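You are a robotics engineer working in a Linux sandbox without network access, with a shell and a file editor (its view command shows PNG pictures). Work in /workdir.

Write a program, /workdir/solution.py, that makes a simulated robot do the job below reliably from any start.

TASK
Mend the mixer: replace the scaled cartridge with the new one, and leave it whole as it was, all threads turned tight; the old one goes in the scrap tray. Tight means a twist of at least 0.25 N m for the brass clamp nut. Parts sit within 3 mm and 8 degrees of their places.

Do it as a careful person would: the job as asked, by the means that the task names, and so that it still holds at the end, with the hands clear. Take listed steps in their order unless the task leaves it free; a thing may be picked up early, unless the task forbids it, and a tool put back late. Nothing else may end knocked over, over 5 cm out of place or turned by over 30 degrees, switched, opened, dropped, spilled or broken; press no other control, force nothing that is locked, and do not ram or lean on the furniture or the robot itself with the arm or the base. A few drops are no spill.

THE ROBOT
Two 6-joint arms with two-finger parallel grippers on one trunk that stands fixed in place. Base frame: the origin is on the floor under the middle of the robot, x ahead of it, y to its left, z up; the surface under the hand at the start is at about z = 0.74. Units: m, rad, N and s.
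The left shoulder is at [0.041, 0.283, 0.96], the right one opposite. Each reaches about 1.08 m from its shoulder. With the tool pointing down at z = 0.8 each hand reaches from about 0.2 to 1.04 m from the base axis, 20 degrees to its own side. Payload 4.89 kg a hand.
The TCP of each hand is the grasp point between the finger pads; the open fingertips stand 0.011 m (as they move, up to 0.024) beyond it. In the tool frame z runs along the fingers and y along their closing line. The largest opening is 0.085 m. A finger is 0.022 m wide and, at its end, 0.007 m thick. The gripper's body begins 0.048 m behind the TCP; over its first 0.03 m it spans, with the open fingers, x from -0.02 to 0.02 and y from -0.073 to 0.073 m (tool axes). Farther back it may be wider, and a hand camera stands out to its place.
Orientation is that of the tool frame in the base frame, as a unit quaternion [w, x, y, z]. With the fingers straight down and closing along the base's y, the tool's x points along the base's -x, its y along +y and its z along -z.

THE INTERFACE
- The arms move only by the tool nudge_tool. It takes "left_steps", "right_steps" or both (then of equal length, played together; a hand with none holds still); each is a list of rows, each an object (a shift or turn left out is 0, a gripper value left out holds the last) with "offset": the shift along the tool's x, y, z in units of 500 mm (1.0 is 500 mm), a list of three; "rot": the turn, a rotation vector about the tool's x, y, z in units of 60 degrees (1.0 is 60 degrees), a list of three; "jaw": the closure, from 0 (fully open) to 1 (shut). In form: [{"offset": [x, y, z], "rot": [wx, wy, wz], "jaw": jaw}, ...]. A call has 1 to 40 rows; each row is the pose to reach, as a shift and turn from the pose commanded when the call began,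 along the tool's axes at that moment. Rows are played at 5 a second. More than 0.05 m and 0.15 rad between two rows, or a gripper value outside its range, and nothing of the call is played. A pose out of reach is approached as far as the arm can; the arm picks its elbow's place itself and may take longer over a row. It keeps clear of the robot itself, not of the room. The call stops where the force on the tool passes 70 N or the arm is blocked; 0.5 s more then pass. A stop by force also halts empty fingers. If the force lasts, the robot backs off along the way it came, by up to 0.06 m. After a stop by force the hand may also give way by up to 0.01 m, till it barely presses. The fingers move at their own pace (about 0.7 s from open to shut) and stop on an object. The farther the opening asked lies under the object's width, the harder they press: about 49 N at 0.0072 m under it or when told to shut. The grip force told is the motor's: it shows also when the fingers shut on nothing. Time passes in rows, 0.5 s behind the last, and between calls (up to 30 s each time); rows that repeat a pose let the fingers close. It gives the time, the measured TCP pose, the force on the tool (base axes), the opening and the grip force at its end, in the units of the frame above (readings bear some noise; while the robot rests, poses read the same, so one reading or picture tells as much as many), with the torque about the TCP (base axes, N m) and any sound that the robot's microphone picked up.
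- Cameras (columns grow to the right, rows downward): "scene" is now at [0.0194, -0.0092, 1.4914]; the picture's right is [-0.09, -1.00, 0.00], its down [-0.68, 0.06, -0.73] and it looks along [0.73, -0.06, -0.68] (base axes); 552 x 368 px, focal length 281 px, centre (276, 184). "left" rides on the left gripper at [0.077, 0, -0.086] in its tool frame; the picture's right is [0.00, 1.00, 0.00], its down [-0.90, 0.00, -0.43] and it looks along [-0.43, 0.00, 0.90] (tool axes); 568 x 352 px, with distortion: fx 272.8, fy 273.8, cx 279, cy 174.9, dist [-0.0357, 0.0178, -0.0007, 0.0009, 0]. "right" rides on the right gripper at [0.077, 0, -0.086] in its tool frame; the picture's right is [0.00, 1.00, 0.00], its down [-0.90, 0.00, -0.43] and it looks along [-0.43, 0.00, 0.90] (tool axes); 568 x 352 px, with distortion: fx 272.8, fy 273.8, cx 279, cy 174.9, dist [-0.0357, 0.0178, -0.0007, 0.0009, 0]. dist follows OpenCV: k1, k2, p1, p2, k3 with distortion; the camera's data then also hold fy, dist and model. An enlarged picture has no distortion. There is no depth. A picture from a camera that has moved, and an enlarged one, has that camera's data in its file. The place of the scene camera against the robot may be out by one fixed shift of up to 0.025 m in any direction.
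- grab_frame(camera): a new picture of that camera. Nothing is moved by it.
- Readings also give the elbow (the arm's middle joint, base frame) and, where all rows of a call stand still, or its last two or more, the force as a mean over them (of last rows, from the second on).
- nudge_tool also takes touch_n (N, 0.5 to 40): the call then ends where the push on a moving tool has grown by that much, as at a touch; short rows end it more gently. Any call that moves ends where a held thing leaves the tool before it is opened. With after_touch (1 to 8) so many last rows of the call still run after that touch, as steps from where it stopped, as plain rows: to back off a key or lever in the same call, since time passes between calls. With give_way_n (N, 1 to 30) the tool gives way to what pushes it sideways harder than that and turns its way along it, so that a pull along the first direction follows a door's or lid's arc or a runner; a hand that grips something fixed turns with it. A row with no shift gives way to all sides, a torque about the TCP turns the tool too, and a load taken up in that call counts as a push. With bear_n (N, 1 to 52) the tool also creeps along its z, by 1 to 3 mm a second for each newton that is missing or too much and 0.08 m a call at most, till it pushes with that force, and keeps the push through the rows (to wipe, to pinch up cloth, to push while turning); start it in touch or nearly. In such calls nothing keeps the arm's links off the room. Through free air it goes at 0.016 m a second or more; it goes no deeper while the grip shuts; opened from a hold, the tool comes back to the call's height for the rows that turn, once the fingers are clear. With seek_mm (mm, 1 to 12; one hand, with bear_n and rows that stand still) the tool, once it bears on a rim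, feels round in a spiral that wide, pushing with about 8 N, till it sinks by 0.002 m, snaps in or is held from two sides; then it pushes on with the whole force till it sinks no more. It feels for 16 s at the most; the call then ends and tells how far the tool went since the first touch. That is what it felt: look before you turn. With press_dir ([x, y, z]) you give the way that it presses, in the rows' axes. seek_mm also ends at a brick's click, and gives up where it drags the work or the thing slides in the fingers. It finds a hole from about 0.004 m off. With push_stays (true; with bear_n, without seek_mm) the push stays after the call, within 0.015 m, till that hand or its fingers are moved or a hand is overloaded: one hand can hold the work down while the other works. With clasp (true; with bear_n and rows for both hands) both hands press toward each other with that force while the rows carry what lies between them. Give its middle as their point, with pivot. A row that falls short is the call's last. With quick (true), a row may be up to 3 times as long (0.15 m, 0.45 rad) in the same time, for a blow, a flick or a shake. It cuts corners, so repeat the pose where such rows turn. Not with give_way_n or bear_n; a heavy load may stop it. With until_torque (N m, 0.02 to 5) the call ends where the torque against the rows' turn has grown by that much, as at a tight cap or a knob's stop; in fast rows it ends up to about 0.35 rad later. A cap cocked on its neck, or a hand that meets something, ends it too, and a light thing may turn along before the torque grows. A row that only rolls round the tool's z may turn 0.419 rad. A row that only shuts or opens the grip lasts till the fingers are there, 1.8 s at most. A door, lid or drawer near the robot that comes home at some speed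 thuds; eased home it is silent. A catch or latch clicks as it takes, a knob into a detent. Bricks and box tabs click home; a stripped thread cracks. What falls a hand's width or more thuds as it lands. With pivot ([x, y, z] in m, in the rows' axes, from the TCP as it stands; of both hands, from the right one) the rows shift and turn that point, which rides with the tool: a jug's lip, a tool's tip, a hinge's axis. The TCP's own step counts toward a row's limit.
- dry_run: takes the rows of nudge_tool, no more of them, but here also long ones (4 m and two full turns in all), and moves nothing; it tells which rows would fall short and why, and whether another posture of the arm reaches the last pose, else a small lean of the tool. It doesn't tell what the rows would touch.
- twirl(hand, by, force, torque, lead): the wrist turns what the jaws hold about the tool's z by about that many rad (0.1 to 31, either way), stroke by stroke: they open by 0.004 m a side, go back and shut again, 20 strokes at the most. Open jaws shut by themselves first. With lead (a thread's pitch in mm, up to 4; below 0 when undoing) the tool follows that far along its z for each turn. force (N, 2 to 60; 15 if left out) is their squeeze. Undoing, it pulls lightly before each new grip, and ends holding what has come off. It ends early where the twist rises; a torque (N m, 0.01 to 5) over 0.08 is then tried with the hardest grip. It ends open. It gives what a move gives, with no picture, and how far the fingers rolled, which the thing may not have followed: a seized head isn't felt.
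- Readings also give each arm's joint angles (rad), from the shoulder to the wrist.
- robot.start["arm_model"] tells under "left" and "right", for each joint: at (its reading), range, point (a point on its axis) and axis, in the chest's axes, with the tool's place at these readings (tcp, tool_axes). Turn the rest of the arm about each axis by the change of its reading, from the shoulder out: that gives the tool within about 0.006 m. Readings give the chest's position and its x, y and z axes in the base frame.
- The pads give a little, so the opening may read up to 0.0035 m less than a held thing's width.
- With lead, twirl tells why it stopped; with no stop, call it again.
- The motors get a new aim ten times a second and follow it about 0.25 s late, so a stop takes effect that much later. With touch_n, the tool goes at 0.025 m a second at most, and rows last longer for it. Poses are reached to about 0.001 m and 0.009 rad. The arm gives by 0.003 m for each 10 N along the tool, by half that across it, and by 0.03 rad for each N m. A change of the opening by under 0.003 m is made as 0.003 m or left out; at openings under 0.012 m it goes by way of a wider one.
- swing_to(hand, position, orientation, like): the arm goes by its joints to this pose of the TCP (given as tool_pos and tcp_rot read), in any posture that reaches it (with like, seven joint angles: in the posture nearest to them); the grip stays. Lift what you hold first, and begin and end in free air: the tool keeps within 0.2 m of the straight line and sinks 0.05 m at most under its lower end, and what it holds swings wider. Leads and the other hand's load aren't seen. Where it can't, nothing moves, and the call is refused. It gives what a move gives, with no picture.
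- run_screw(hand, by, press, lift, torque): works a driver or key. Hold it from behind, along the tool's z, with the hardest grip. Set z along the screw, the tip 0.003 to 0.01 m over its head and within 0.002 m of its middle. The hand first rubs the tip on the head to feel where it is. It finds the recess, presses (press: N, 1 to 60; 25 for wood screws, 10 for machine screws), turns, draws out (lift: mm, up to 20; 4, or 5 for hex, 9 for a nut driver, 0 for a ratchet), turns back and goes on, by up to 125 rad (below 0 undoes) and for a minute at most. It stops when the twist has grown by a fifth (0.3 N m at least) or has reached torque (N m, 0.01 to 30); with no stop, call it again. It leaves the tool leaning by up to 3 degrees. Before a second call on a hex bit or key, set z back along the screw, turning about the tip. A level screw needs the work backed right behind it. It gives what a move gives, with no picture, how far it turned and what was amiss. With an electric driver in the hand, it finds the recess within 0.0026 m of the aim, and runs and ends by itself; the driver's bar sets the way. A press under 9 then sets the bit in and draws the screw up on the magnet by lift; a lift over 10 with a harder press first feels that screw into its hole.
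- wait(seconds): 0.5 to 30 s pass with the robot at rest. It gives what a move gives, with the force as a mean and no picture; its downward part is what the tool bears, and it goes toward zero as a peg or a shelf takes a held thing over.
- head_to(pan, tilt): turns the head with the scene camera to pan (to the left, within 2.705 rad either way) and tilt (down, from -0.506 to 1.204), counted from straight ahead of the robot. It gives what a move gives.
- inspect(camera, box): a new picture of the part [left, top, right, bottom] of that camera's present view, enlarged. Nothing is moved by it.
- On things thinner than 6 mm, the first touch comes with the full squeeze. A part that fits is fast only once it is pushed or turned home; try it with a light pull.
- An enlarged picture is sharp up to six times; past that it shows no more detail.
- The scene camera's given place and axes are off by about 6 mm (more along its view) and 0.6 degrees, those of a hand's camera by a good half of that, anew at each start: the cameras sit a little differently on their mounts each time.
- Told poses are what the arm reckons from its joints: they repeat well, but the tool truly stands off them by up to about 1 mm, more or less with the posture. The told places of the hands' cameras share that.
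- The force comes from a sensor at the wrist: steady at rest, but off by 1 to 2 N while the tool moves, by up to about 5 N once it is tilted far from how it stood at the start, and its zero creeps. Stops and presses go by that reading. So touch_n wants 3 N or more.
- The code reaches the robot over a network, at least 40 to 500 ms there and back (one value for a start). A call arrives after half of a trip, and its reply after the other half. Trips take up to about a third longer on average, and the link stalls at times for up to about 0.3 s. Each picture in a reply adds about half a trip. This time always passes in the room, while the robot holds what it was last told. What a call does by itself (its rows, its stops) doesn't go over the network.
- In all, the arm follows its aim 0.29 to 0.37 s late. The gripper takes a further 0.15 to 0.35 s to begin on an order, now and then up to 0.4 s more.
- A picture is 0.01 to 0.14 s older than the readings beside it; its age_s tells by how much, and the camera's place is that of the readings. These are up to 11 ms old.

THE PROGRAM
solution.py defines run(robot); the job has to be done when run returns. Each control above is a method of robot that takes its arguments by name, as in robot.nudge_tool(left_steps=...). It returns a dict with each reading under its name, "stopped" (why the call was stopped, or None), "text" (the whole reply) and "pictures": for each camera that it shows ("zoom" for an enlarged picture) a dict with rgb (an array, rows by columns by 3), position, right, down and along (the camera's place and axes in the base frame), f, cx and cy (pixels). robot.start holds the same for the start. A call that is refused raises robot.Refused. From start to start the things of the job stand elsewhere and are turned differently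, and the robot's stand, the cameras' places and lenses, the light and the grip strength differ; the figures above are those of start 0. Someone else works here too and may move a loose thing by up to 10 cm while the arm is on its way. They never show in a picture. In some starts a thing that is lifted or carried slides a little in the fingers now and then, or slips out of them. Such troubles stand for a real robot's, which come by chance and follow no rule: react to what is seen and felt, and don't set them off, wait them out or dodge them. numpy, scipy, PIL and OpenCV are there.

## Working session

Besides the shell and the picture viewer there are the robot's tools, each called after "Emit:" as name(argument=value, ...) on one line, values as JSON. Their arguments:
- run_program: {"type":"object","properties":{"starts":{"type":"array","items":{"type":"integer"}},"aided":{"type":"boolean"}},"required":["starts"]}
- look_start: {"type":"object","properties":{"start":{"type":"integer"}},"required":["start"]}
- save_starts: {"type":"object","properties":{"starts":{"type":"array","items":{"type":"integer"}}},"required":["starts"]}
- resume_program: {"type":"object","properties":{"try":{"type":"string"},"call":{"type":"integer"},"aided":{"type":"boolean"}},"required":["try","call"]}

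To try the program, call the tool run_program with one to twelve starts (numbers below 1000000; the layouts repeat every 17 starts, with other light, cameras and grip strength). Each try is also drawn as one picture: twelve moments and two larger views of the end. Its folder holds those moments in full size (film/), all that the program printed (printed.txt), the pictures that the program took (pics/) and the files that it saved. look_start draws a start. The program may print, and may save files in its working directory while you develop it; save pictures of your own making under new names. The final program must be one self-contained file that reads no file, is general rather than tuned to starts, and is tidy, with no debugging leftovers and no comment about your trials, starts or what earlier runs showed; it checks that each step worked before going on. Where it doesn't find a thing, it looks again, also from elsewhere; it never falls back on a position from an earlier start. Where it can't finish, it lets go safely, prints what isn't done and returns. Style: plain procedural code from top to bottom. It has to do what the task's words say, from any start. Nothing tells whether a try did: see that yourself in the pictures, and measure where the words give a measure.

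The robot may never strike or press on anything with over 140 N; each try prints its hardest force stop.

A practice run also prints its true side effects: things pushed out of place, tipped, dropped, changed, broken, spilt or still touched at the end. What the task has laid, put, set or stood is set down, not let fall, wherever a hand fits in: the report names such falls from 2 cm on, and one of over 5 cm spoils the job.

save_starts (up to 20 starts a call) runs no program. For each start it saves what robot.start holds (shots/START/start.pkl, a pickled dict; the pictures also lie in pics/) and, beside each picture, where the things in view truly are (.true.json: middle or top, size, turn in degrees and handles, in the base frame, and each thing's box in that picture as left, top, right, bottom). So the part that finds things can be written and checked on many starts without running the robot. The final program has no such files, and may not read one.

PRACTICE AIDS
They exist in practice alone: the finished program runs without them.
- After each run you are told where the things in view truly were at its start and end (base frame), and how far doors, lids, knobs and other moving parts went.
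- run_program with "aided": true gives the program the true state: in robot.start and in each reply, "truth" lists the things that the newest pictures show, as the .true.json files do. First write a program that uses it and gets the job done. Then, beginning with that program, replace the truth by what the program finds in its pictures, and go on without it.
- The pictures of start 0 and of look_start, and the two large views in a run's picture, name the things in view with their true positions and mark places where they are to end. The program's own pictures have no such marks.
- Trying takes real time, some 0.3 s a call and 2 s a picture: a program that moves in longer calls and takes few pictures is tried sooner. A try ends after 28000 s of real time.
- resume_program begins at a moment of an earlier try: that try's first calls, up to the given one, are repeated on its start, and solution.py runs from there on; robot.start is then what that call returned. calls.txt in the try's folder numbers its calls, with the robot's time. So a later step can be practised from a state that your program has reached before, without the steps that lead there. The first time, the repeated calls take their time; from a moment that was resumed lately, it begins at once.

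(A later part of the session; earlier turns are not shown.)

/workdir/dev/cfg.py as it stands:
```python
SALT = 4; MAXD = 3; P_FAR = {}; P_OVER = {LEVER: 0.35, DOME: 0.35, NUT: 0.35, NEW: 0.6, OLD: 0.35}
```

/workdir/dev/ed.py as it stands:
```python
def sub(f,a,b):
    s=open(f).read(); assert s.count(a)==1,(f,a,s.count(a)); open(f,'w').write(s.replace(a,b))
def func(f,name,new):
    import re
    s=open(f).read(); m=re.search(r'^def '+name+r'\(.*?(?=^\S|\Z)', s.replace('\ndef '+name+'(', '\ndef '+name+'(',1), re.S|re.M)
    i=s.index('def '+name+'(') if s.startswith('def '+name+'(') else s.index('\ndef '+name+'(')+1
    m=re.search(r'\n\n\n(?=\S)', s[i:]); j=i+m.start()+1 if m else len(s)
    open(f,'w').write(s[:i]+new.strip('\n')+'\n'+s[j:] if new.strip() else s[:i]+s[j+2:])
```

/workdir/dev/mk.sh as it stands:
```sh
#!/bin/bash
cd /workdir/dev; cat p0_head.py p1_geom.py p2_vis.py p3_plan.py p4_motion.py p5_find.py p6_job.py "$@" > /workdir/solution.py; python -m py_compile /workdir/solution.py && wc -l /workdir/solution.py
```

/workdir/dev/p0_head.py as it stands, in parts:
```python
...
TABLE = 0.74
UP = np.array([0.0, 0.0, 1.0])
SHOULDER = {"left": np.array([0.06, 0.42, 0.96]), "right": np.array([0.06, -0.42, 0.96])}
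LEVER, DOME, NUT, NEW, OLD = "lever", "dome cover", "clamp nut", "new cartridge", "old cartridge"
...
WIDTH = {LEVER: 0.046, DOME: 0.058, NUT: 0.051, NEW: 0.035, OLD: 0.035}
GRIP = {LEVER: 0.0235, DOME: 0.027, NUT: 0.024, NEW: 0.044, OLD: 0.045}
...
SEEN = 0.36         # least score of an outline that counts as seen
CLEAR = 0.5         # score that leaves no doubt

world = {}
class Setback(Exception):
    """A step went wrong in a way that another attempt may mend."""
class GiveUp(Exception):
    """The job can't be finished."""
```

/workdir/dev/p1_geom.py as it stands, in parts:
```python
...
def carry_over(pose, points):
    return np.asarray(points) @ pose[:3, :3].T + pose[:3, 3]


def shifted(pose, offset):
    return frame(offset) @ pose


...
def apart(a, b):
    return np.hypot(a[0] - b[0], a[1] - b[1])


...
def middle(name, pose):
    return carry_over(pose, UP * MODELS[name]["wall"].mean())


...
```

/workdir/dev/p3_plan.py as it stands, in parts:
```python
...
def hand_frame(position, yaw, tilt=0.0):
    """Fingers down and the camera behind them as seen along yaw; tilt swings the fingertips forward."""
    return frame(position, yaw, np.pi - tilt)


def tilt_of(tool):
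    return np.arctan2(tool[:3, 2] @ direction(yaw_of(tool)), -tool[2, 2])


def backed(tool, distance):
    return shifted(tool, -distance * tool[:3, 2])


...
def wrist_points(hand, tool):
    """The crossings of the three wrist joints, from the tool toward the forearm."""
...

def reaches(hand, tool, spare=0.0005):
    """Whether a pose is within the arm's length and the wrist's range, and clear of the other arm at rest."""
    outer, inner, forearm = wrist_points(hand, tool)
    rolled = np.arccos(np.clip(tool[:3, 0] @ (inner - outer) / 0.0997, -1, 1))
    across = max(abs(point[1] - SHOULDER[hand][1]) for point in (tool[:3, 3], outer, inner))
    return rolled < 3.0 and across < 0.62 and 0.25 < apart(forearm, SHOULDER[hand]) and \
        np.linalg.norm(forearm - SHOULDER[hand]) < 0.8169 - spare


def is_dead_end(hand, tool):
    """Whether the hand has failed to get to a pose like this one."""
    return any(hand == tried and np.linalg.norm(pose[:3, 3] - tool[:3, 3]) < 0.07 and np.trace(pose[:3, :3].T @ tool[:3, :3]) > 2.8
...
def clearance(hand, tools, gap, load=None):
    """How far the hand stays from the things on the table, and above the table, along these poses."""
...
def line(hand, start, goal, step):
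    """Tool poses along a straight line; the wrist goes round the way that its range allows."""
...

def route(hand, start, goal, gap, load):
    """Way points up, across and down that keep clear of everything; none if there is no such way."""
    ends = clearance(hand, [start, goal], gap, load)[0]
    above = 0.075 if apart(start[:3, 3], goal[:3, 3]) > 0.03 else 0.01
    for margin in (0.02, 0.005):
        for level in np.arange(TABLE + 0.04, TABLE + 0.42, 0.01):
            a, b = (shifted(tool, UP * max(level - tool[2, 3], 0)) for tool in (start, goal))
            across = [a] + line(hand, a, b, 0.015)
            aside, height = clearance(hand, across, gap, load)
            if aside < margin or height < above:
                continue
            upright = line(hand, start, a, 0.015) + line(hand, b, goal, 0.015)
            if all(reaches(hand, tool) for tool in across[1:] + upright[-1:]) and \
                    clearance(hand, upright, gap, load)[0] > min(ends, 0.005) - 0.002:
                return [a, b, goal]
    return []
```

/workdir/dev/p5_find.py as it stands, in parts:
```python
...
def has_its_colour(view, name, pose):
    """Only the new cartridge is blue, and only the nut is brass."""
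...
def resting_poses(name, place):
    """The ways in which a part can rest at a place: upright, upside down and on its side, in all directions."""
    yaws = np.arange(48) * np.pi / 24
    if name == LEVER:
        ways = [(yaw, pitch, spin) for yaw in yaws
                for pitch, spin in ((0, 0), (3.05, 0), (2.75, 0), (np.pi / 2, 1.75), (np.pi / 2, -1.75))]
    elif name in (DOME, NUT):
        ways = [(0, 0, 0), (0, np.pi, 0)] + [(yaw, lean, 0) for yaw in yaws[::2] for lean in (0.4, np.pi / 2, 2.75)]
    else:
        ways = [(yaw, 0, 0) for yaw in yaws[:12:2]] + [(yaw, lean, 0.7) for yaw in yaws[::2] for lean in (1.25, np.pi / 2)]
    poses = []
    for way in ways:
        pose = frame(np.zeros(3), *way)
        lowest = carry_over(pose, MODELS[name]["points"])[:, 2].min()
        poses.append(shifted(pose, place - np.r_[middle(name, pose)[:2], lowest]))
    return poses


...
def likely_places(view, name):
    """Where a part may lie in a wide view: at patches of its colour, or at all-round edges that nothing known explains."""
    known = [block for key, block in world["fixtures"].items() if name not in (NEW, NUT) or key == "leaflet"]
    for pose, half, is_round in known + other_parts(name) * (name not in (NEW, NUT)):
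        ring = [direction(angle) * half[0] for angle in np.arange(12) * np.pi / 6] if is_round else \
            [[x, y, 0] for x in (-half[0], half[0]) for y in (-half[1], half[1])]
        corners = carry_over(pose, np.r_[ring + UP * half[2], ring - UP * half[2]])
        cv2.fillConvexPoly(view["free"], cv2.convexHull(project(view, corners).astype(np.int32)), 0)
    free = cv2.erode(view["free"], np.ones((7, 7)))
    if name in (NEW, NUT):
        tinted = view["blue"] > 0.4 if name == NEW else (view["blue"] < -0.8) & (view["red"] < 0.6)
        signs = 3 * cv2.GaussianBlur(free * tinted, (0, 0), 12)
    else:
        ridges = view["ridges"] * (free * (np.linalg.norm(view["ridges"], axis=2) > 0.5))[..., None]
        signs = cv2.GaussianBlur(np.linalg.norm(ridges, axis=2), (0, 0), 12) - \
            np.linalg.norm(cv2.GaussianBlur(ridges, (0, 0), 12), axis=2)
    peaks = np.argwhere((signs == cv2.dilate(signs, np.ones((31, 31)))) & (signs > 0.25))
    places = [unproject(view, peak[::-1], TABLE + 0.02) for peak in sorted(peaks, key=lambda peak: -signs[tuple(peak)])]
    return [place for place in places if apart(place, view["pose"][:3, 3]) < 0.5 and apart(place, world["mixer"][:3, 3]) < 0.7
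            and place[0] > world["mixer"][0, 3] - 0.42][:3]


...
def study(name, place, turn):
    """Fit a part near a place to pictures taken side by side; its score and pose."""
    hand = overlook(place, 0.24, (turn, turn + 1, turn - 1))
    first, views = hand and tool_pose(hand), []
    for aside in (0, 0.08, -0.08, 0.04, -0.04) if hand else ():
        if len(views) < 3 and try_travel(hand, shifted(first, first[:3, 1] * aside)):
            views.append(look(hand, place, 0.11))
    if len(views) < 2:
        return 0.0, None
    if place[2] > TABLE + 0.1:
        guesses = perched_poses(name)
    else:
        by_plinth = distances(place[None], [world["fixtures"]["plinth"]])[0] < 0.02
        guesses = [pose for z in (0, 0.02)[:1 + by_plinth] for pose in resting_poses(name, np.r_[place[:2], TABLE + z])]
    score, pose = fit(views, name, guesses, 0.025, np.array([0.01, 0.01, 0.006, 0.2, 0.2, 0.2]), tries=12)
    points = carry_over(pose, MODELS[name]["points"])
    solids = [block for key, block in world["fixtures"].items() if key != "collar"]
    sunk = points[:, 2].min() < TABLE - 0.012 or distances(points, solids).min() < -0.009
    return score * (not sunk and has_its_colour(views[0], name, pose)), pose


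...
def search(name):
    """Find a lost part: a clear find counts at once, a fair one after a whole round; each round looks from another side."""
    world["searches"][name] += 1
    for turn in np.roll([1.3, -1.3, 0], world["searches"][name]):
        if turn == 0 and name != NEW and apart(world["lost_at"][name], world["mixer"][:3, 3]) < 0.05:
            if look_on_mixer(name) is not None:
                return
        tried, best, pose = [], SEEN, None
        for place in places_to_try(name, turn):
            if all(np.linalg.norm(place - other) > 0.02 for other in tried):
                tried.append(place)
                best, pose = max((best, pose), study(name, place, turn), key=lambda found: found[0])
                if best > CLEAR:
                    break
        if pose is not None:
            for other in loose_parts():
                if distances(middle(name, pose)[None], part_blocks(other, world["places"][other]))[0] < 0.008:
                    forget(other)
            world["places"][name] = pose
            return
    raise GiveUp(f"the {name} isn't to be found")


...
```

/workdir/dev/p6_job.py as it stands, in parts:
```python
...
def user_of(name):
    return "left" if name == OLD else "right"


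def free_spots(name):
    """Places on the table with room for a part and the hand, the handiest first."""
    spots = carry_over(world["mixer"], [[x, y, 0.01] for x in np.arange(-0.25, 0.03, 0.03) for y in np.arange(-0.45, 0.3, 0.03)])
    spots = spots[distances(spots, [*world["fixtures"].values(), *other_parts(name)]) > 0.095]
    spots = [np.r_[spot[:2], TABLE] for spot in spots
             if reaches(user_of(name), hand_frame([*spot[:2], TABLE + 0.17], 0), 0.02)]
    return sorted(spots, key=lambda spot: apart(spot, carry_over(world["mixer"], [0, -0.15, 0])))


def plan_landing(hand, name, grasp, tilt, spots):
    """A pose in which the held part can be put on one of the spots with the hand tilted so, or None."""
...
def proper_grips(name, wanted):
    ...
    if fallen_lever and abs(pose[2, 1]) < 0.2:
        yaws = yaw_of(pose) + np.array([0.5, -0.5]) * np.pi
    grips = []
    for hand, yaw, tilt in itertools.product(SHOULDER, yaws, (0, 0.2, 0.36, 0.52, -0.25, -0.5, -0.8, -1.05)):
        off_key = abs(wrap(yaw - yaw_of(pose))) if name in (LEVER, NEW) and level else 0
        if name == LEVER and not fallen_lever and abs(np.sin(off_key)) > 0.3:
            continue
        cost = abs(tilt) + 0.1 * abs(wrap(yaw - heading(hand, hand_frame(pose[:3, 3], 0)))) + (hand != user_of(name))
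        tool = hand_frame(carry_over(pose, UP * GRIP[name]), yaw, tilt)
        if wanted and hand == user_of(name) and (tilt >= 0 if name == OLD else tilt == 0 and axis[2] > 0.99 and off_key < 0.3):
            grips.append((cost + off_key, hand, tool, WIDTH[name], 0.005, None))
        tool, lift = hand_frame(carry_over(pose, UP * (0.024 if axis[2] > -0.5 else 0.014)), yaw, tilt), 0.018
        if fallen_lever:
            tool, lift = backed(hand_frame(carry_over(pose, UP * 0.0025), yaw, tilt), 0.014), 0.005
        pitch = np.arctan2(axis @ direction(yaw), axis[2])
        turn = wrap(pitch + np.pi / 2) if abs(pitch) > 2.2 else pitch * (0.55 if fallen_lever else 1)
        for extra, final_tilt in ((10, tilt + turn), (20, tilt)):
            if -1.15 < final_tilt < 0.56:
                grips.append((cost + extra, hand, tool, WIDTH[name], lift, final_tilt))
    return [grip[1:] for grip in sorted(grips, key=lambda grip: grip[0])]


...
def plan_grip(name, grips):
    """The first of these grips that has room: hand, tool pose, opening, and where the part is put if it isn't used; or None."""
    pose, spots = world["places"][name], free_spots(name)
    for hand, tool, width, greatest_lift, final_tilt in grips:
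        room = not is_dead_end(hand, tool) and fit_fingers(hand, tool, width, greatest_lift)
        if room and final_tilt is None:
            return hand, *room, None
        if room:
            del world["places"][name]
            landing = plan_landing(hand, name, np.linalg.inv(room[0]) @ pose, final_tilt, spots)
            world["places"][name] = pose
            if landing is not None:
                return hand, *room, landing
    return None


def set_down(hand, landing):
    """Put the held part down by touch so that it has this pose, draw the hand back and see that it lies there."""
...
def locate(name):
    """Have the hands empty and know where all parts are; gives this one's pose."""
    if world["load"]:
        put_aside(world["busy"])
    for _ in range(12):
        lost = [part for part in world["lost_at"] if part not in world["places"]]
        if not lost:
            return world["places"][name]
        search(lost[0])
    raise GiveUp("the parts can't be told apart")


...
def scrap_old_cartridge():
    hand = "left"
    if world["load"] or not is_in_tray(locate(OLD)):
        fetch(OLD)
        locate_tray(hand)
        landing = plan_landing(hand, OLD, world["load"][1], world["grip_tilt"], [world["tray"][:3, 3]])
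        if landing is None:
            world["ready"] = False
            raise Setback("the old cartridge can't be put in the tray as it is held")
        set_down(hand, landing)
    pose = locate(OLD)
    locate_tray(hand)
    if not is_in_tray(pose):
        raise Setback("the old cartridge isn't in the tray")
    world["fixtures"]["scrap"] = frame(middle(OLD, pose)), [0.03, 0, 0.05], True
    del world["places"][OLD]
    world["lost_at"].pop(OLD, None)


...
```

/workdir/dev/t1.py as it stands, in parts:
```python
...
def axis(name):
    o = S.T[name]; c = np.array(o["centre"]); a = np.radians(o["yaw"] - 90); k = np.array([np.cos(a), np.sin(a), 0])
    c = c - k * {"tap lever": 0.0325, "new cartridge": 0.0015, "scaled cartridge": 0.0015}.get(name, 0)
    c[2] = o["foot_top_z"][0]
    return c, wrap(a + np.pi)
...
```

View /workdir/pics/m.png

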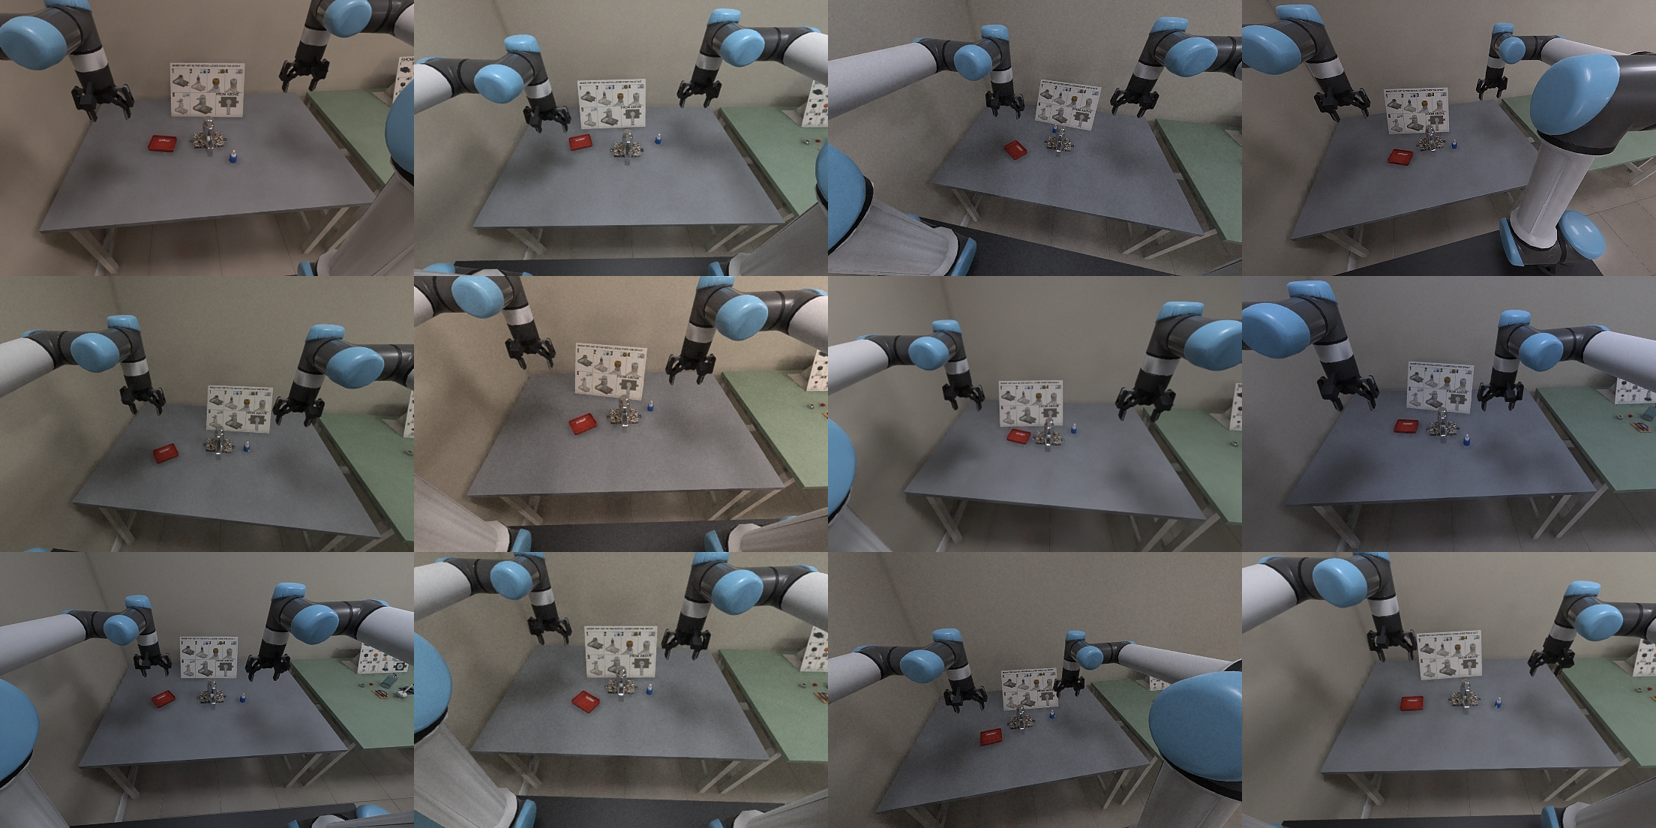

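```bash
cd /workdir/dev; cat > t_st3.py <<'E'
import sys,glob,re,numpy as np
rows=[]
for f in sorted(sum([glob.glob(f'/workdir/runs/{p}/printed.txt') for p in sys.argv[1:]],[])):
    t=open(f).read(); m=re.search(r'CAL \[.*?\] \[(.*?)\]',t)
    if not m: continue
    mx=np.array(m.group(1).split(),float); seen=set()
    for l in t.split('\n'):
        m=re.search(r'fit#(\d+) study\S* (.*?) n=(\d) \S+ s=(\S+) p=\[(.*?)\] c=\[(.*?)\] yaw=(\S+) lean=(\S+) TRUE \[(.*?)\] z0=\S+ yaw=(\S+) tilt=(\S+)',l)
        if m:
            c=np.array(m[6].split(),float); T=np.array(m[9].split(','),float)
            ok=np.linalg.norm(c-T)<(0.018 if 'cart' in m[2] else 0.012) and abs(float(m[8])-float(m[11]))<15
            rows.append((m[2],float(m[4]),ok,np.hypot(*(c-mx)[:2])<0.12,f.split('/')[3],m[1],float(m[11])))
for near in (True,False):
  for n in sorted({r[0] for r in rows}):
    t=sorted(r[1] for r in rows if r[0]==n and r[3]==near and r[2]); f=sorted(r[1] for r in rows if r[0]==n and r[3]==near and not r[2])
    print('near' if near else 'far ',n.ljust(14),'TRUE',len(t),t[:7],'FALSE',len(f),f[-7:])
E
python t_st3.py '022*' '023*'
```

```text
near clamp nut      TRUE 6 [0.51, 0.7, 0.71, 0.72, 0.75, 0.77] FALSE 26 [0.43, 0.43, 0.44, 0.45, 0.46, 0.5, 0.52]
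near dome cover     TRUE 6 [0.54, 0.59, 0.59, 0.67, 0.67, 0.69] FALSE 10 [0.29, 0.31, 0.32, 0.32, 0.42, 0.42, 0.45]
near lever          TRUE 2 [0.65, 0.66] FALSE 71 [0.43, 0.43, 0.44, 0.44, 0.44, 0.45, 0.47]
near new cartridge  TRUE 14 [0.48, 0.57, 0.6, 0.62, 0.63, 0.63, 0.65] FALSE 160 [0.5, 0.5, 0.5, 0.51, 0.51, 0.51, 0.52]
near old cartridge  TRUE 3 [0.47, 0.56, 0.58] FALSE 5 [0.2, 0.23, 0.33, 0.45, 0.52]
far  clamp nut      TRUE 28 [0.66, 0.71, 0.74, 0.76, 0.77, 0.77, 0.78] FALSE 2 [0.21, 0.21]
far  dome cover     TRUE 45 [0.43, 0.44, 0.44, 0.46, 0.5, 0.5, 0.5] FALSE 49 [0.27, 0.28, 0.29, 0.29, 0.29, 0.31, 0.33]
far  lever          TRUE 76 [0.48, 0.5, 0.51, 0.51, 0.51, 0.52, 0.52] FALSE 187 [0.37, 0.37, 0.38, 0.38, 0.38, 0.4, 0.4]
far  new cartridge  TRUE 70 [0.58, 0.61, 0.62, 0.62, 0.63, 0.64, 0.64] FALSE 2 [0.11, 0.14]
far  old cartridge  TRUE 18 [0.45, 0.49, 0.51, 0.58, 0.59, 0.59, 0.6] FALSE 21 [0.24, 0.25, 0.26, 0.27, 0.27, 0.3, 0.31]
```

```bash
cd /workdir/dev; cat > t_st4.py <<'E'
import sys,glob,re,numpy as np
rows=[]
for f in sorted(sum([glob.glob(f'/workdir/runs/{p}/printed.txt') for p in sys.argv[1:]],[])):
    for l in open(f):
        m=re.search(r'fit#(\d+) (look_on_mixer\S*) (.*?) n=(\d) \S+ s=(\S+) p=\[(.*?)\] c=\[(.*?)\] yaw=(\S+) lean=(\S+) TRUE \[(.*?)\] z0=\S+ yaw=(\S+) tilt=(\S+)',l)
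        if m:
            c=np.array(m[7].split(),float); T=np.array(m[10].split(','),float)
            ok=np.linalg.norm((c-T)[:2])<0.005 and float(m[12])<8
            rows.append((m[3],float(m[5]),ok,'search' in m[2],f.split('/')[3],m[1]))
for n in sorted({r[0] for r in rows}):
    t=sorted(r[1] for r in rows if r[0]==n and r[2]); f=sorted(r[1] for r in rows if r[0]==n and not r[2])
    print(n.ljust(14),'TRUE',len(t),t[:9],'FALSE',len(f),f[-7:])
print([r for r in rows if r[2] and r[1]<0.36])
E
python t_st4.py '021*' '022*' '023*'
```

```text
clamp nut      TRUE 30 [0.14, 0.17, 0.2, 0.22, 0.32, 0.43, 0.45, 0.45, 0.46] FALSE 5 [0.17, 0.17, 0.18, 0.2, 0.24]
dome cover     TRUE 32 [0.3, 0.34, 0.34, 0.35, 0.36, 0.37, 0.37, 0.37, 0.38] FALSE 6 [0.16, 0.17, 0.2, 0.21, 0.22, 0.28]
lever          TRUE 40 [0.48, 0.51, 0.53, 0.53, 0.55, 0.55, 0.55, 0.56, 0.56] FALSE 10 [0.13, 0.14, 0.14, 0.15, 0.16, 0.19, 0.19]
new cartridge  TRUE 23 [0.49, 0.5, 0.52, 0.52, 0.52, 0.53, 0.53, 0.53, 0.53] FALSE 1 [0.23]
old cartridge  TRUE 2 [0.39, 0.43] FALSE 3 [0.23, 0.27, 0.32]
[('clamp nut', 0.22, True, True, '021_start18', '21'), ('clamp nut', 0.14, True, True, '021_start24', '21'), ('clamp nut', 0.17, True, True, '021_start25', '21'), ('clamp nut', 0.2, True, True, '021_start26', '33'), ('dome cover', 0.34, True, False, '022_start37', '64'), ('dome cover', 0.34, True, False, '022_start38', '84'), ('dome cover', 0.3, True, False, '023_start42', '98'), ('clamp nut', 0.32, True, True, '023_start48', '28'), ('dome cover', 0.35, True, True, '023_start49', '23')]
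```

```bash
cd /workdir/dev; cat > e12.py <<'E'
from ed import *
func('p3_plan.py', 'route', '''
def route(hand, start, goal, gap, load):
    """Way points up, across and down that keep clear of everything; none if there is no such way."""
    ends = clearance(hand, [start, goal], gap, load)[0]
    above = 0.075 if apart(start[:3, 3], goal[:3, 3]) > 0.03 else 0.01
    rising = start[2, 3] < goal[2, 3]
    heights = sorted(itertools.product(np.arange(TABLE + 0.04, TABLE + 0.42, 0.01), (0, 0.03, 0.06, 0.09)),
                     key=lambda height: height[0] - height[1] / 4)
    for margin, spare in ((0.02, 0.0005), (0.005, 0.0005), (0.02, -0.03)):
        for level, slope in heights:
            a = shifted(start, UP * max(level - slope * rising - start[2, 3], 0))
            b = shifted(goal, UP * max(level - slope * (not rising) - goal[2, 3], 0))
            across = [a] + line(hand, a, b, 0.015)
            aside, height = clearance(hand, across, gap, load)
            if aside < margin or height < above:
                continue
            upright = line(hand, start, a, 0.015) + line(hand, b, goal, 0.015)
            if reaches(hand, goal) and all(reaches(hand, tool, spare) for tool in across[1:]) and \\
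                    clearance(hand, upright, gap, load)[0] > min(ends, 0.005) - 0.002:
                return [a, b, goal]
    return []
''')
func('p3_plan.py', 'reaches', '''
def reaches(hand, tool, spare=0.0005):
    """Whether a pose is within the arm's length and the wrist's range, clear of the resting arm and the wall."""
    outer, inner, forearm = wrist_points(hand, tool)
    rolled = np.arccos(np.clip(tool[:3, 0] @ (inner - outer) / 0.0997, -1, 1))
    across = max(abs(point[1] - SHOULDER[hand][1]) for point in (tool[:3, 3], outer, inner))
    if hand == "left" and max(outer[1], forearm[1]) > world["mixer"][1, 3] + 0.615:
        return False
    return rolled < 3.0 and across < 0.62 and 0.25 < apart(forearm, SHOULDER[hand]) and \\
        np.linalg.norm(forearm - SHOULDER[hand]) < 0.8169 - spare
''')
sub('p6_job.py', """        tool = hand_frame(carry_over(pose, UP * GRIP[name]), yaw, tilt)
        if wanted and hand == user_of(name) and (tilt >= 0 if name == OLD else tilt == 0 and axis[2] > 0.99 and off_key < 0.3):
            grips.append((cost + off_key, hand, tool, WIDTH[name], 0.005, None))
        tool, lift = hand_frame(carry_over(pose, UP * (0.024 if axis[2] > -0.5 else 0.014)), yaw, tilt), 0.018
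        if fallen_lever:
            tool, lift = backed(hand_frame(carry_over(pose, UP * 0.0025), yaw, tilt), 0.014), 0.005
""", """        tool, lift = hand_frame(carry_over(pose, UP * (0.024 if axis[2] > -0.5 else 0.014)), yaw, tilt), 0.018
        if fallen_lever:
            tool, lift = backed(hand_frame(carry_over(pose, UP * 0.0025), yaw, tilt), 0.014), 0.005
        if wanted and hand == user_of(name):
            if name == OLD and tilt >= 0:
                grips.append((cost, hand, tool, WIDTH[name], lift, None))
            elif tilt == 0 and axis[2] > 0.99 and off_key < 0.3:
                proper = hand_frame(carry_over(pose, UP * GRIP[name]), yaw)
                grips.append((cost + off_key, hand, proper, WIDTH[name], 0.005, None))
""")
sub('p6_job.py', """    return sorted(spots, key=lambda spot: apart(spot, carry_over(world["mixer"], [0, -0.15, 0])))""",
"""    handiest = carry_over(world["mixer"], [-0.15, 0.1, 0] if name == OLD else [0, -0.15, 0])
    return sorted(spots, key=lambda spot: apart(spot, handiest))""")
sub('p6_job.py', """            del world["places"][name]
            landing = plan_landing(hand, name, np.linalg.inv(room[0]) @ pose, final_tilt, spots)
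""", """            turned = abs(final_tilt - tilt_of(tool)) > 0.01
            choice = [spot for spot in spots if turned or apart(spot, middle(name, pose)) > 0.06]
            del world["places"][name]
            landing = plan_landing(hand, name, np.linalg.inv(room[0]) @ pose, final_tilt, choice)
""")
func('p6_job.py', 'put_aside', '''
def put_down(hand, spots):
    """Put the held part on one of these spots, upright if the hand tilts that far; tells whether there was room."""
    name, grasp = world["load"]
    upright = np.arctan2(-grasp[0, 2], -grasp[2, 2])
    for tilt in (upright if -1.15 < upright < 0.56 else world["grip_tilt"], world["grip_tilt"]):
        landing = plan_landing(hand, name, grasp, tilt, spots)
        if landing is not None:
            set_down(hand, landing)
            return True
    return False


def put_aside(hand):
    name = world["load"][0]
    if not put_down(hand, free_spots(name)):
        raise GiveUp(f"there is no room for the {name} on the table")
''')
sub('p6_job.py', """        landing = plan_landing(hand, OLD, world["load"][1], world["grip_tilt"], [world["tray"][:3, 3]])
        if landing is None:
            world["ready"] = False
            raise Setback("the old cartridge can't be put in the tray as it is held")
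        set_down(hand, landing)
""", """        if not put_down(hand, [world["tray"][:3, 3]]):
            world["ready"] = False
            raise Setback("the old cartridge can't be put in the tray as it is held")
""")
sub('p5_find.py', "for lean in (1.25, np.pi / 2)]", "for lean in (0.5, 1.25, np.pi / 2)]")
sub('p5_find.py', """    return score * (not sunk and has_its_colour(views[0], name, pose)), pose""",
"""    clutter = 0.05 * (apart(middle(name, pose), world["mixer"][:3, 3]) < 0.12)
    return (score - clutter) * (not sunk and has_its_colour(views[0], name, pose)), pose""")
sub('p5_find.py', "tried, best, pose = [], SEEN, None", "tried, best, pose = [], FAIR, None")
sub('p0_head.py', """CLEAR = 0.5         # score that leaves no doubt""", """FAIR = 0.41         # least score for a part that is searched for
CLEAR = 0.5         # score that leaves no doubt""")
sub('p5_find.py', """    return [place for place in places if apart(place, view["pose"][:3, 3]) < 0.5 and apart(place, world["mixer"][:3, 3]) < 0.7
            and place[0] > world["mixer"][0, 3] - 0.42][:3]""",
"""    on_table = [place for place in places if np.all(abs(place - world["mixer"][:3, 3])[:2] < [0.38, 0.6])]
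    return [place for place in on_table if apart(place, view["pose"][:3, 3]) < 0.5][:3]""")
E
python e12.py; echo 'SALT = 5; MAXD = 2; P_FAR = {}; P_OVER = {LEVER: 0.2, DOME: 0.2, NUT: 0.2, NEW: 0.5, OLD: 0.6}' > cfg.py; ./mk.sh dbg.py; cat t_plan.py | head -40
```

```text
1511 /workdir/solution.py
from ev2 import *
import time
D=cases('019_start12'); w=[d for d in D if 'set_down' in d['tag']][0]['world']
world.update(w); note_mixer(shifted(world['mixer'],UP*SEAT[LEVER])); world['places']={}; world['load']=None
M=world['mixer'][:3,3]; print(M)
rng=np.random.default_rng(0)
for name in sys.argv[1:] or (LEVER,):
  for place in ([0.7,-0.25,TABLE],[0.55,-0.15,TABLE],[0.85,-0.35,TABLE],[0.5,0.15,TABLE], M+[0.0,-0.055,0.02], M+[-0.08,-0.05,0]):
    P=resting_poses(name,np.array(place)); res=[]
    for i in rng.choice(len(P),8,replace=False):
        pose=P[i]; t=time.time(); out=[f'{np.degrees(lean_of(pose)):.0f}']
        if distances(carry_over(pose,MODELS[name]['points']),list(world['fixtures'].values())).min()<-0.002: continue
        for k in range(5):
            world['places'][name]=pose
            plan=plan_grip(name,proper_grips(name,True))
            if plan is None: plan=plan_grip(name,pinches(name)); out.append('P')
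            if plan is None: out.append('NONE'); break
            hand,tool,gap,landing=plan
            if landing is None: out.append(f'use'); break
            out.append(f"{hand[0]}{np.degrees(lean_of(landing)):.0f}")
            pose=landing
            if 0.2<lean_of(pose)<0.9: pose=frame([*pose[:2,3],TABLE],np.arctan2(pose[1,0],pose[0,0]))
        res.append('>'.join(out)+f'({time.time()-t:.0f}s)')
    print(name,np.round(place,2),' '.join(res))
```

Emit:
run_program(starts=[51,52,53,54,55,56,57,58,59,60,61,62], aided=true)

```text
start 51: the program ran to its end; ended at 602 s after 392 calls; force stops 0; side effects: none; picture: runs/024_start51/film.png
truly, at the start (base frame, m): new cartridge middle [0.657, -0.191, 0.773], turned 171.0 degrees; dome cover middle [0.8, -0.09, 0.841], turned -90.0 degrees; tap lever middle [0.768, -0.09, 0.881], turned -90.0 degrees; scrap tray top [0.792, 0.143, 0.744], turned -101.0 degrees; scrap tray middle [0.792, 0.143, 0.751], turned -101.0 degrees
truly, at the end (base frame, m): new cartridge middle [0.799, -0.09, 0.851], turned -90.0 degrees; dome cover middle [0.8, -0.09, 0.841], turned -86.0 degrees; tap lever middle [0.768, -0.09, 0.881], turned -90.0 degrees; scaled cartridge middle [0.784, 0.143, 0.777], turned -75.0 degrees; scrap tray top [0.792, 0.143, 0.744], turned -101.0 degrees

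start 52: the program ran to its end; ended at 621 s after 375 calls; force stops 0; side effects: none; picture: runs/024_start52/film.png
truly, at the start (base frame, m): new cartridge middle [0.765, -0.23, 0.773], turned 76.0 degrees; dome cover middle [0.7, -0.04, 0.841], turned -90.0 degrees; tap lever middle [0.668, -0.04, 0.881], turned -90.0 degrees; scrap tray top [0.76, 0.235, 0.744], turned -73.0 degrees; scrap tray middle [0.76, 0.235, 0.751], turned -73.0 degrees
truly, at the end (base frame, m): new cartridge middle [0.699, -0.04, 0.851], turned -90.0 degrees; dome cover middle [0.7, -0.04, 0.841], turned 128.0 degrees; tap lever middle [0.668, -0.04, 0.881], turned -91.0 degrees; scaled cartridge middle [0.753, 0.232, 0.777], turned -68.0 degrees; scrap tray top [0.76, 0.235, 0.744], turned -73.0 degrees; scrap tray middle [0.76, 0.235, 0.751], turned -73.0 degrees

start 53: the program ran to its end; ended at 585 s after 339 calls; force stops 0; side effects: none; picture: runs/024_start53/film.png
truly, at the start (base frame, m): new cartridge middle [0.872, 0.048, 0.773], turned 46.0 degrees; dome cover middle [0.75, 0.01, 0.841], turned -90.0 degrees; tap lever middle [0.718, 0.01, 0.881], turned -90.0 degrees; scrap tray top [0.642, 0.274, 0.744], turned -129.0 degrees; scrap tray middle [0.642, 0.274, 0.751], turned -129.0 degrees
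truly, at the end (base frame, m): new cartridge middle [0.749, 0.01, 0.851], turned -90.0 degrees; dome cover middle [0.75, 0.01, 0.841], turned -89.0 degrees; tap lever middle [0.718, 0.01, 0.881], turned -90.0 degrees; scaled cartridge middle [0.638, 0.271, 0.777], turned -70.0 degrees; scrap tray top [0.642, 0.274, 0.744], turned -129.0 degrees; scrap tray middle [0.642, 0.274, 0.751], turned -129.0 degrees

start 54: the program ran to its end; ended at 507 s after 322 calls; force stops 0; side effects: none; picture: runs/024_start54/film.png
truly, at the start (base frame, m): new cartridge middle [0.689, -0.23, 0.773], turned -163.0 degrees; dome cover middle [0.75, -0.09, 0.841], turned -90.0 degrees; tap lever middle [0.718, -0.09, 0.881], turned -90.0 degrees; scrap tray top [0.673, 0.105, 0.744], turned -113.0 degrees; scrap tray middle [0.673, 0.105, 0.751], turned -113.0 degrees
truly, at the end (base frame, m): new cartridge middle [0.748, -0.09, 0.851], turned -90.0 degrees; dome cover middle [0.75, -0.09, 0.841], turned -90.0 degrees; tap lever middle [0.718, -0.09, 0.881], turned -90.0 degrees; scaled cartridge middle [0.671, 0.101, 0.777], turned -79.0 degrees; scrap tray top [0.673, 0.105, 0.744], turned -113.0 degrees

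start 55: the program ran to its end; ended at 631 s after 330 calls; force stops 0; side effects: none; picture: runs/024_start55/film.png
truly, at the start (base frame, m): new cartridge middle [0.735, -0.156, 0.773], turned -55.0 degrees; dome cover middle [0.75, 0.01, 0.841], turned -90.0 degrees; tap lever middle [0.718, 0.01, 0.881], turned -90.0 degrees; scrap tray top [0.655, 0.314, 0.744], turned -56.0 degrees; scrap tray middle [0.655, 0.314, 0.751], turned -56.0 degrees
truly, at the end (base frame, m): new cartridge middle [0.749, 0.01, 0.851], turned -90.0 degrees; dome cover middle [0.75, 0.01, 0.841], turned -90.0 degrees; tap lever middle [0.718, 0.01, 0.881], turned -89.0 degrees; scaled cartridge middle [0.654, 0.313, 0.777], turned -66.0 degrees; scrap tray top [0.655, 0.314, 0.744], turned -56.0 degrees; scrap tray middle [0.655, 0.314, 0.751], turned -56.0 degrees

start 56: the program ran to its end; ended at 526 s after 302 calls; force stops 0; side effects: none; picture: runs/024_start56/film.png
truly, at the start (base frame, m): new cartridge middle [0.757, -0.195, 0.773], turned 41.0 degrees; dome cover middle [0.7, -0.04, 0.841], turned -90.0 degrees; tap lever middle [0.668, -0.04, 0.881], turned -90.0 degrees; scrap tray top [0.648, 0.181, 0.744], turned -61.0 degrees; scrap tray middle [0.648, 0.181, 0.751], turned -61.0 degrees
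truly, at the end (base frame, m): new cartridge middle [0.698, -0.04, 0.851], turned -90.0 degrees; dome cover middle [0.7, -0.04, 0.841], turned -91.0 degrees; tap lever middle [0.668, -0.04, 0.881], turned -90.0 degrees; scaled cartridge middle [0.646, 0.175, 0.777], turned -74.0 degrees; scrap tray top [0.648, 0.181, 0.744], turned -61.0 degrees; scrap tray middle [0.648, 0.181, 0.751], turned -61.0 degrees

start 57: the program ran to its end; ended at 216 s after 132 calls; force stops 0; side effects: none; picture: runs/024_start57/film.png
truly, at the start (base frame, m): new cartridge middle [0.932, -0.151, 0.773], turned 19.0 degrees; dome cover middle [0.85, 0.01, 0.841], turned -90.0 degrees; tap lever middle [0.818, 0.01, 0.881], turned -90.0 degrees; scrap tray top [0.848, 0.192, 0.744], turned -102.0 degrees
truly, at the end (base frame, m): new cartridge middle [0.932, -0.151, 0.773], turned 19.0 degrees; dome cover middle [0.85, 0.01, 0.841], turned -90.0 degrees; tap lever middle [0.818, 0.01, 0.881], turned -90.0 degrees; scrap tray top [0.848, 0.192, 0.744], turned -102.0 degrees

start 58: the program ran to its end; ended at 494 s after 297 calls; force stops 0; side effects: none; picture: runs/024_start58/film.png
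truly, at the start (base frame, m): new cartridge middle [0.735, -0.115, 0.773], turned 91.0 degrees; dome cover middle [0.85, 0.01, 0.841], turned -90.0 degrees; tap lever middle [0.818, 0.01, 0.881], turned -90.0 degrees; scrap tray top [0.877, 0.222, 0.744], turned -97.0 degrees
truly, at the end (base frame, m): new cartridge middle [0.848, 0.01, 0.851], turned -90.0 degrees; dome cover middle [0.85, 0.01, 0.841], turned -89.0 degrees; tap lever middle [0.818, 0.01, 0.881], turned -90.0 degrees; scaled cartridge middle [0.876, 0.224, 0.777], turned -75.0 degrees; scrap tray top [0.877, 0.222, 0.744], turned -97.0 degrees

start 59: the program ran to its end; ended at 542 s after 326 calls; force stops 0; side effects: none; picture: runs/024_start59/film.png
truly, at the start (base frame, m): new cartridge middle [0.758, -0.286, 0.773], turned 164.0 degrees; dome cover middle [0.8, -0.09, 0.841], turned -90.0 degrees; tap lever middle [0.768, -0.09, 0.881], turned -90.0 degrees; scrap tray top [0.798, 0.222, 0.744], turned -55.0 degrees
truly, at the end (base frame, m): new cartridge middle [0.798, -0.09, 0.851], turned -90.0 degrees; dome cover middle [0.8, -0.09, 0.841], turned -88.0 degrees; tap lever middle [0.768, -0.09, 0.881], turned -90.0 degrees; scaled cartridge middle [0.793, 0.219, 0.777], turned -69.0 degrees; scrap tray top [0.798, 0.222, 0.744], turned -55.0 degrees

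start 60: the program ran to its end; ended at 579 s after 315 calls; force stops 0; side effects: none; picture: runs/024_start60/film.png
truly, at the start (base frame, m): new cartridge middle [0.715, -0.151, 0.773], turned 72.0 degrees; dome cover middle [0.75, 0.01, 0.841], turned -90.0 degrees; tap lever middle [0.718, 0.01, 0.881], turned -90.0 degrees; scrap tray top [0.627, 0.197, 0.744], turned -124.0 degrees; scrap tray middle [0.627, 0.197, 0.751], turned -124.0 degrees
truly, at the end (base frame, m): new cartridge middle [0.748, 0.01, 0.851], turned -90.0 degrees; dome cover middle [0.75, 0.01, 0.841], turned -90.0 degrees; tap lever middle [0.718, 0.01, 0.881], turned -90.0 degrees; scaled cartridge middle [0.63, 0.196, 0.777], turned -78.0 degrees; scrap tray top [0.627, 0.197, 0.744], turned -124.0 degrees; scrap tray middle [0.627, 0.197, 0.751], turned -124.0 degrees

start 61: the program ran to its end; ended at 556 s after 298 calls; force stops 0; side effects: none; picture: runs/024_start61/film.png
truly, at the start (base frame, m): new cartridge middle [0.817, -0.264, 0.773], turned -15.0 degrees; dome cover middle [0.8, -0.04, 0.841], turned -90.0 degrees; tap lever middle [0.768, -0.04, 0.881], turned -90.0 degrees; scrap tray top [0.702, 0.154, 0.744], turned -84.0 degrees
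truly, at the end (base frame, m): new cartridge middle [0.799, -0.04, 0.851], turned -90.0 degrees; dome cover middle [0.8, -0.04, 0.841], turned -89.0 degrees; tap lever middle [0.768, -0.04, 0.881], turned -90.0 degrees; scaled cartridge middle [0.703, 0.152, 0.777], turned -79.0 degrees; scrap tray top [0.702, 0.154, 0.744], turned -84.0 degrees; scrap tray middle [0.702, 0.154, 0.751], turned -84.0 degrees

start 62: the program ran to its end; ended at 609 s after 308 calls; force stops 0; side effects: none; picture: runs/024_start62/film.png
truly, at the start (base frame, m): new cartridge middle [0.696, -0.276, 0.773], turned -131.0 degrees; dome cover middle [0.75, -0.09, 0.841], turned -90.0 degrees; tap lever middle [0.718, -0.09, 0.881], turned -90.0 degrees; scrap tray top [0.72, 0.217, 0.744], turned -87.0 degrees
truly, at the end (base frame, m): new cartridge middle [0.749, -0.09, 0.851], turned -90.0 degrees; dome cover middle [0.75, -0.09, 0.841], turned -89.0 degrees; tap lever middle [0.718, -0.09, 0.881], turned -90.0 degrees; scaled cartridge middle [0.717, 0.218, 0.777], turned -68.0 degrees; scrap tray top [0.72, 0.217, 0.744], turned -87.0 degrees; scrap tray middle [0.72, 0.217, 0.751], turned -87.0 degrees
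```

```bash
cd /workdir; for f in runs/024_*; do echo "== $f"; grep -E "Trying|Stopped|CRASH|Error|aren't clear|INJECT|SEEK|arm was" $f/printed.txt | cut -c1-130 | uniq -c | head -24; done; grep -v "^#.*try_travel" runs/024_start57/printed.txt | cut -c1-220 | sed -n 14,60p
```

```text
== runs/024_start51
      1 Trying again: the new cartridge slipped out of the fingers
== runs/024_start52
      1 Trying again: the dome cover slipped out of the fingers
== runs/024_start53
      1      SEEK
== runs/024_start54
      1      SEEK
== runs/024_start55
      1      SEEK
== runs/024_start56
== runs/024_start57
      1 Stopped, as the new cartridge isn't to be found. Not done: take off the lever; take off the dome cover; undo the clamp nut; put th
== runs/024_start58
== runs/024_start59
      1 Trying again: the lever slipped out of the fingers
== runs/024_start60
      1      SEEK
== runs/024_start61
== runs/024_start62
#21 [28] move<travel<calibrate r [0.85   0.01   0.9193] y106.0 t-0.1 F[-0.5, -0.5, 0.2] Tz0.01 w0.0853  
#23 [33] move<travel<calibrate r [0.8498 0.009  0.919 ] y-0.1 t0.0 F[-0.5, -0.6, 0.1] Tz0.0 w0.0853  
#24 [34] move<travel<calibrate r [0.8499 0.01   0.9192] y-0.0 t0.0 F[-1.3, -0.2, 0.1] Tz0.01 w0.0853  
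#26 [36] move<travel<calibrate r [0.8501 0.0094 0.9085] y-0.0 t-0.1 F[-0.3, 0.0, 0.4] Tz0.01 w0.0853  
#27 [37] move<travel<calibrate r [0.8498 0.0096 0.8897] y-0.5 t-0.1 F[-0.7, -0.6, 0.1] Tz0.01 w0.0853  
     CAL [ 0.0012  0.0045  0.0012  0.0038 -0.0019 -0.001 ] [0.8502 0.0096 0.7395] -0.11960121553454349 {'leaflet': array([ 0.988 , -0.1845,  0.8608])} [0.8401 0.1875 0.744 ]
Done: find the mixer
#51 [74] move<travel<rest r [ 0.4997 -0.4198  1.0413] y0.1 t-0.2 F[-0.6, 0.2, 0.5] Tz-0.01 w0.0853  
#52 [75] move<travel<rest r [ 0.5011 -0.4199  1.0399] y0.1 t-0.2 F[-0.3, -0.3, 0.5] Tz0.01 w0.0853  
#56 [81] move<travel<rest l [0.4996 0.4205 1.04  ] y-0.0 t0.1 F[0.0, 0.1, -0.1] Tz-0.01 w0.0853  
#60 [86] move<travel<rest r [ 0.4994 -0.4196  1.0405] y-0.0 t-0.1 F[0.1, -0.3, -0.8] Tz0.01 w0.0853  
#66 [97] move<travel<rest l [0.4987 0.4194 1.0406] y-0.1 t0.1 F[-0.3, -0.5, -0.5] Tz0.0 w0.0853  
#67 [98] move<travel<rest l [0.5007 0.4208 1.0403] y-0.1 t-0.2 F[-0.4, 0.1, -0.4] Tz0.0 w0.0853  
#76 [114] move<travel<rest r [ 0.4995 -0.4204  1.04  ] y-0.0 t-0.2 F[-0.2, -0.3, 0.1] Tz0.0 w0.0853  
#77 [115] move<travel<rest r [ 0.5006 -0.4202  1.0397] y0.1 t-0.2 F[-0.7, -0.5, -0.2] Tz0.01 w0.0853  
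#81 [124] move<travel<rest l [0.4995 0.4202 1.0387] y-0.1 t0.0 F[0.5, 0.3, 0.3] Tz0.0 w0.0853  
#82 [126] move<travel<rest l [0.5004 0.42   1.041 ] y0.0 t-0.2 F[-0.2, 0.0, -0.5] Tz0.0 w0.0853  
#91 [144] move<travel<rest r [ 0.4998 -0.4203  1.0398] y-0.0 t0.1 F[-0.1, -0.5, 0.2] Tz0.0 w0.0853  
#92 [146] move<travel<rest r [ 0.4998 -0.4203  1.0398] y-0.0 t0.1 F[0.0, -0.5, 0.1] Tz0.01 w0.0853  
#99 [158] move<travel<rest l [0.501  0.42   1.0402] y-0.2 t-0.3 F[0.2, 0.3, -0.5] Tz0.0 w0.0853  
#100 [160] move<travel<rest l [0.4999 0.4198 1.0401] y0.5 t0.0 F[0.1, 0.3, 0.1] Tz-0.01 w0.0853  
#110 [174] move<travel<rest r [ 0.5006 -0.4207  1.04  ] y0.1 t-0.1 F[-0.7, -0.2, 0.2] Tz0.0 w0.0853  
#111 [176] move<travel<rest r [ 0.5008 -0.4207  1.0397] y0.0 t-0.1 F[0.0, 0.1, -0.8] Tz0.0 w0.0853  
#115 [185] move<travel<rest l [0.5007 0.4194 1.0386] y0.1 t0.0 F[0.2, 0.0, 0.0] Tz0.01 w0.0853  
#116 [187] move<travel<rest l [0.4995 0.4201 1.0409] y0.1 t0.0 F[0.0, 0.4, 0.0] Tz0.01 w0.0853  
#123 [202] move<travel<rest r [ 0.4994 -0.4196  1.0396] y0.2 t0.1 F[0.2, -0.2, 0.1] Tz0.0 w0.0853  
#124 [203] move<travel<rest r [ 0.5008 -0.42    1.0399] y-0.3 t-0.0 F[-0.7, -0.3, -0.3] Tz0.0 w0.0853  
Stopped, as the new cartridge isn't to be found. Not done: take off the lever; take off the dome cover; undo the clamp nut; put the old cartridge in the scrap tray; fit the new cartridge; tighten the clamp nut; fit the d
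#131 [214] move<travel<rest l [0.5002 0.4196 1.0402] y-0.1 t-0.2 F[0.1, 0.2, -0.1] Tz0.0 w0.0853  
#132 [215] move<travel<rest l [0.5004 0.4201 1.0405] y-0.2 t-0.2 F[-0.1, 0.0, -0.1] Tz0.0 w0.0853  
END                                                                                                                                                                                                                         
```

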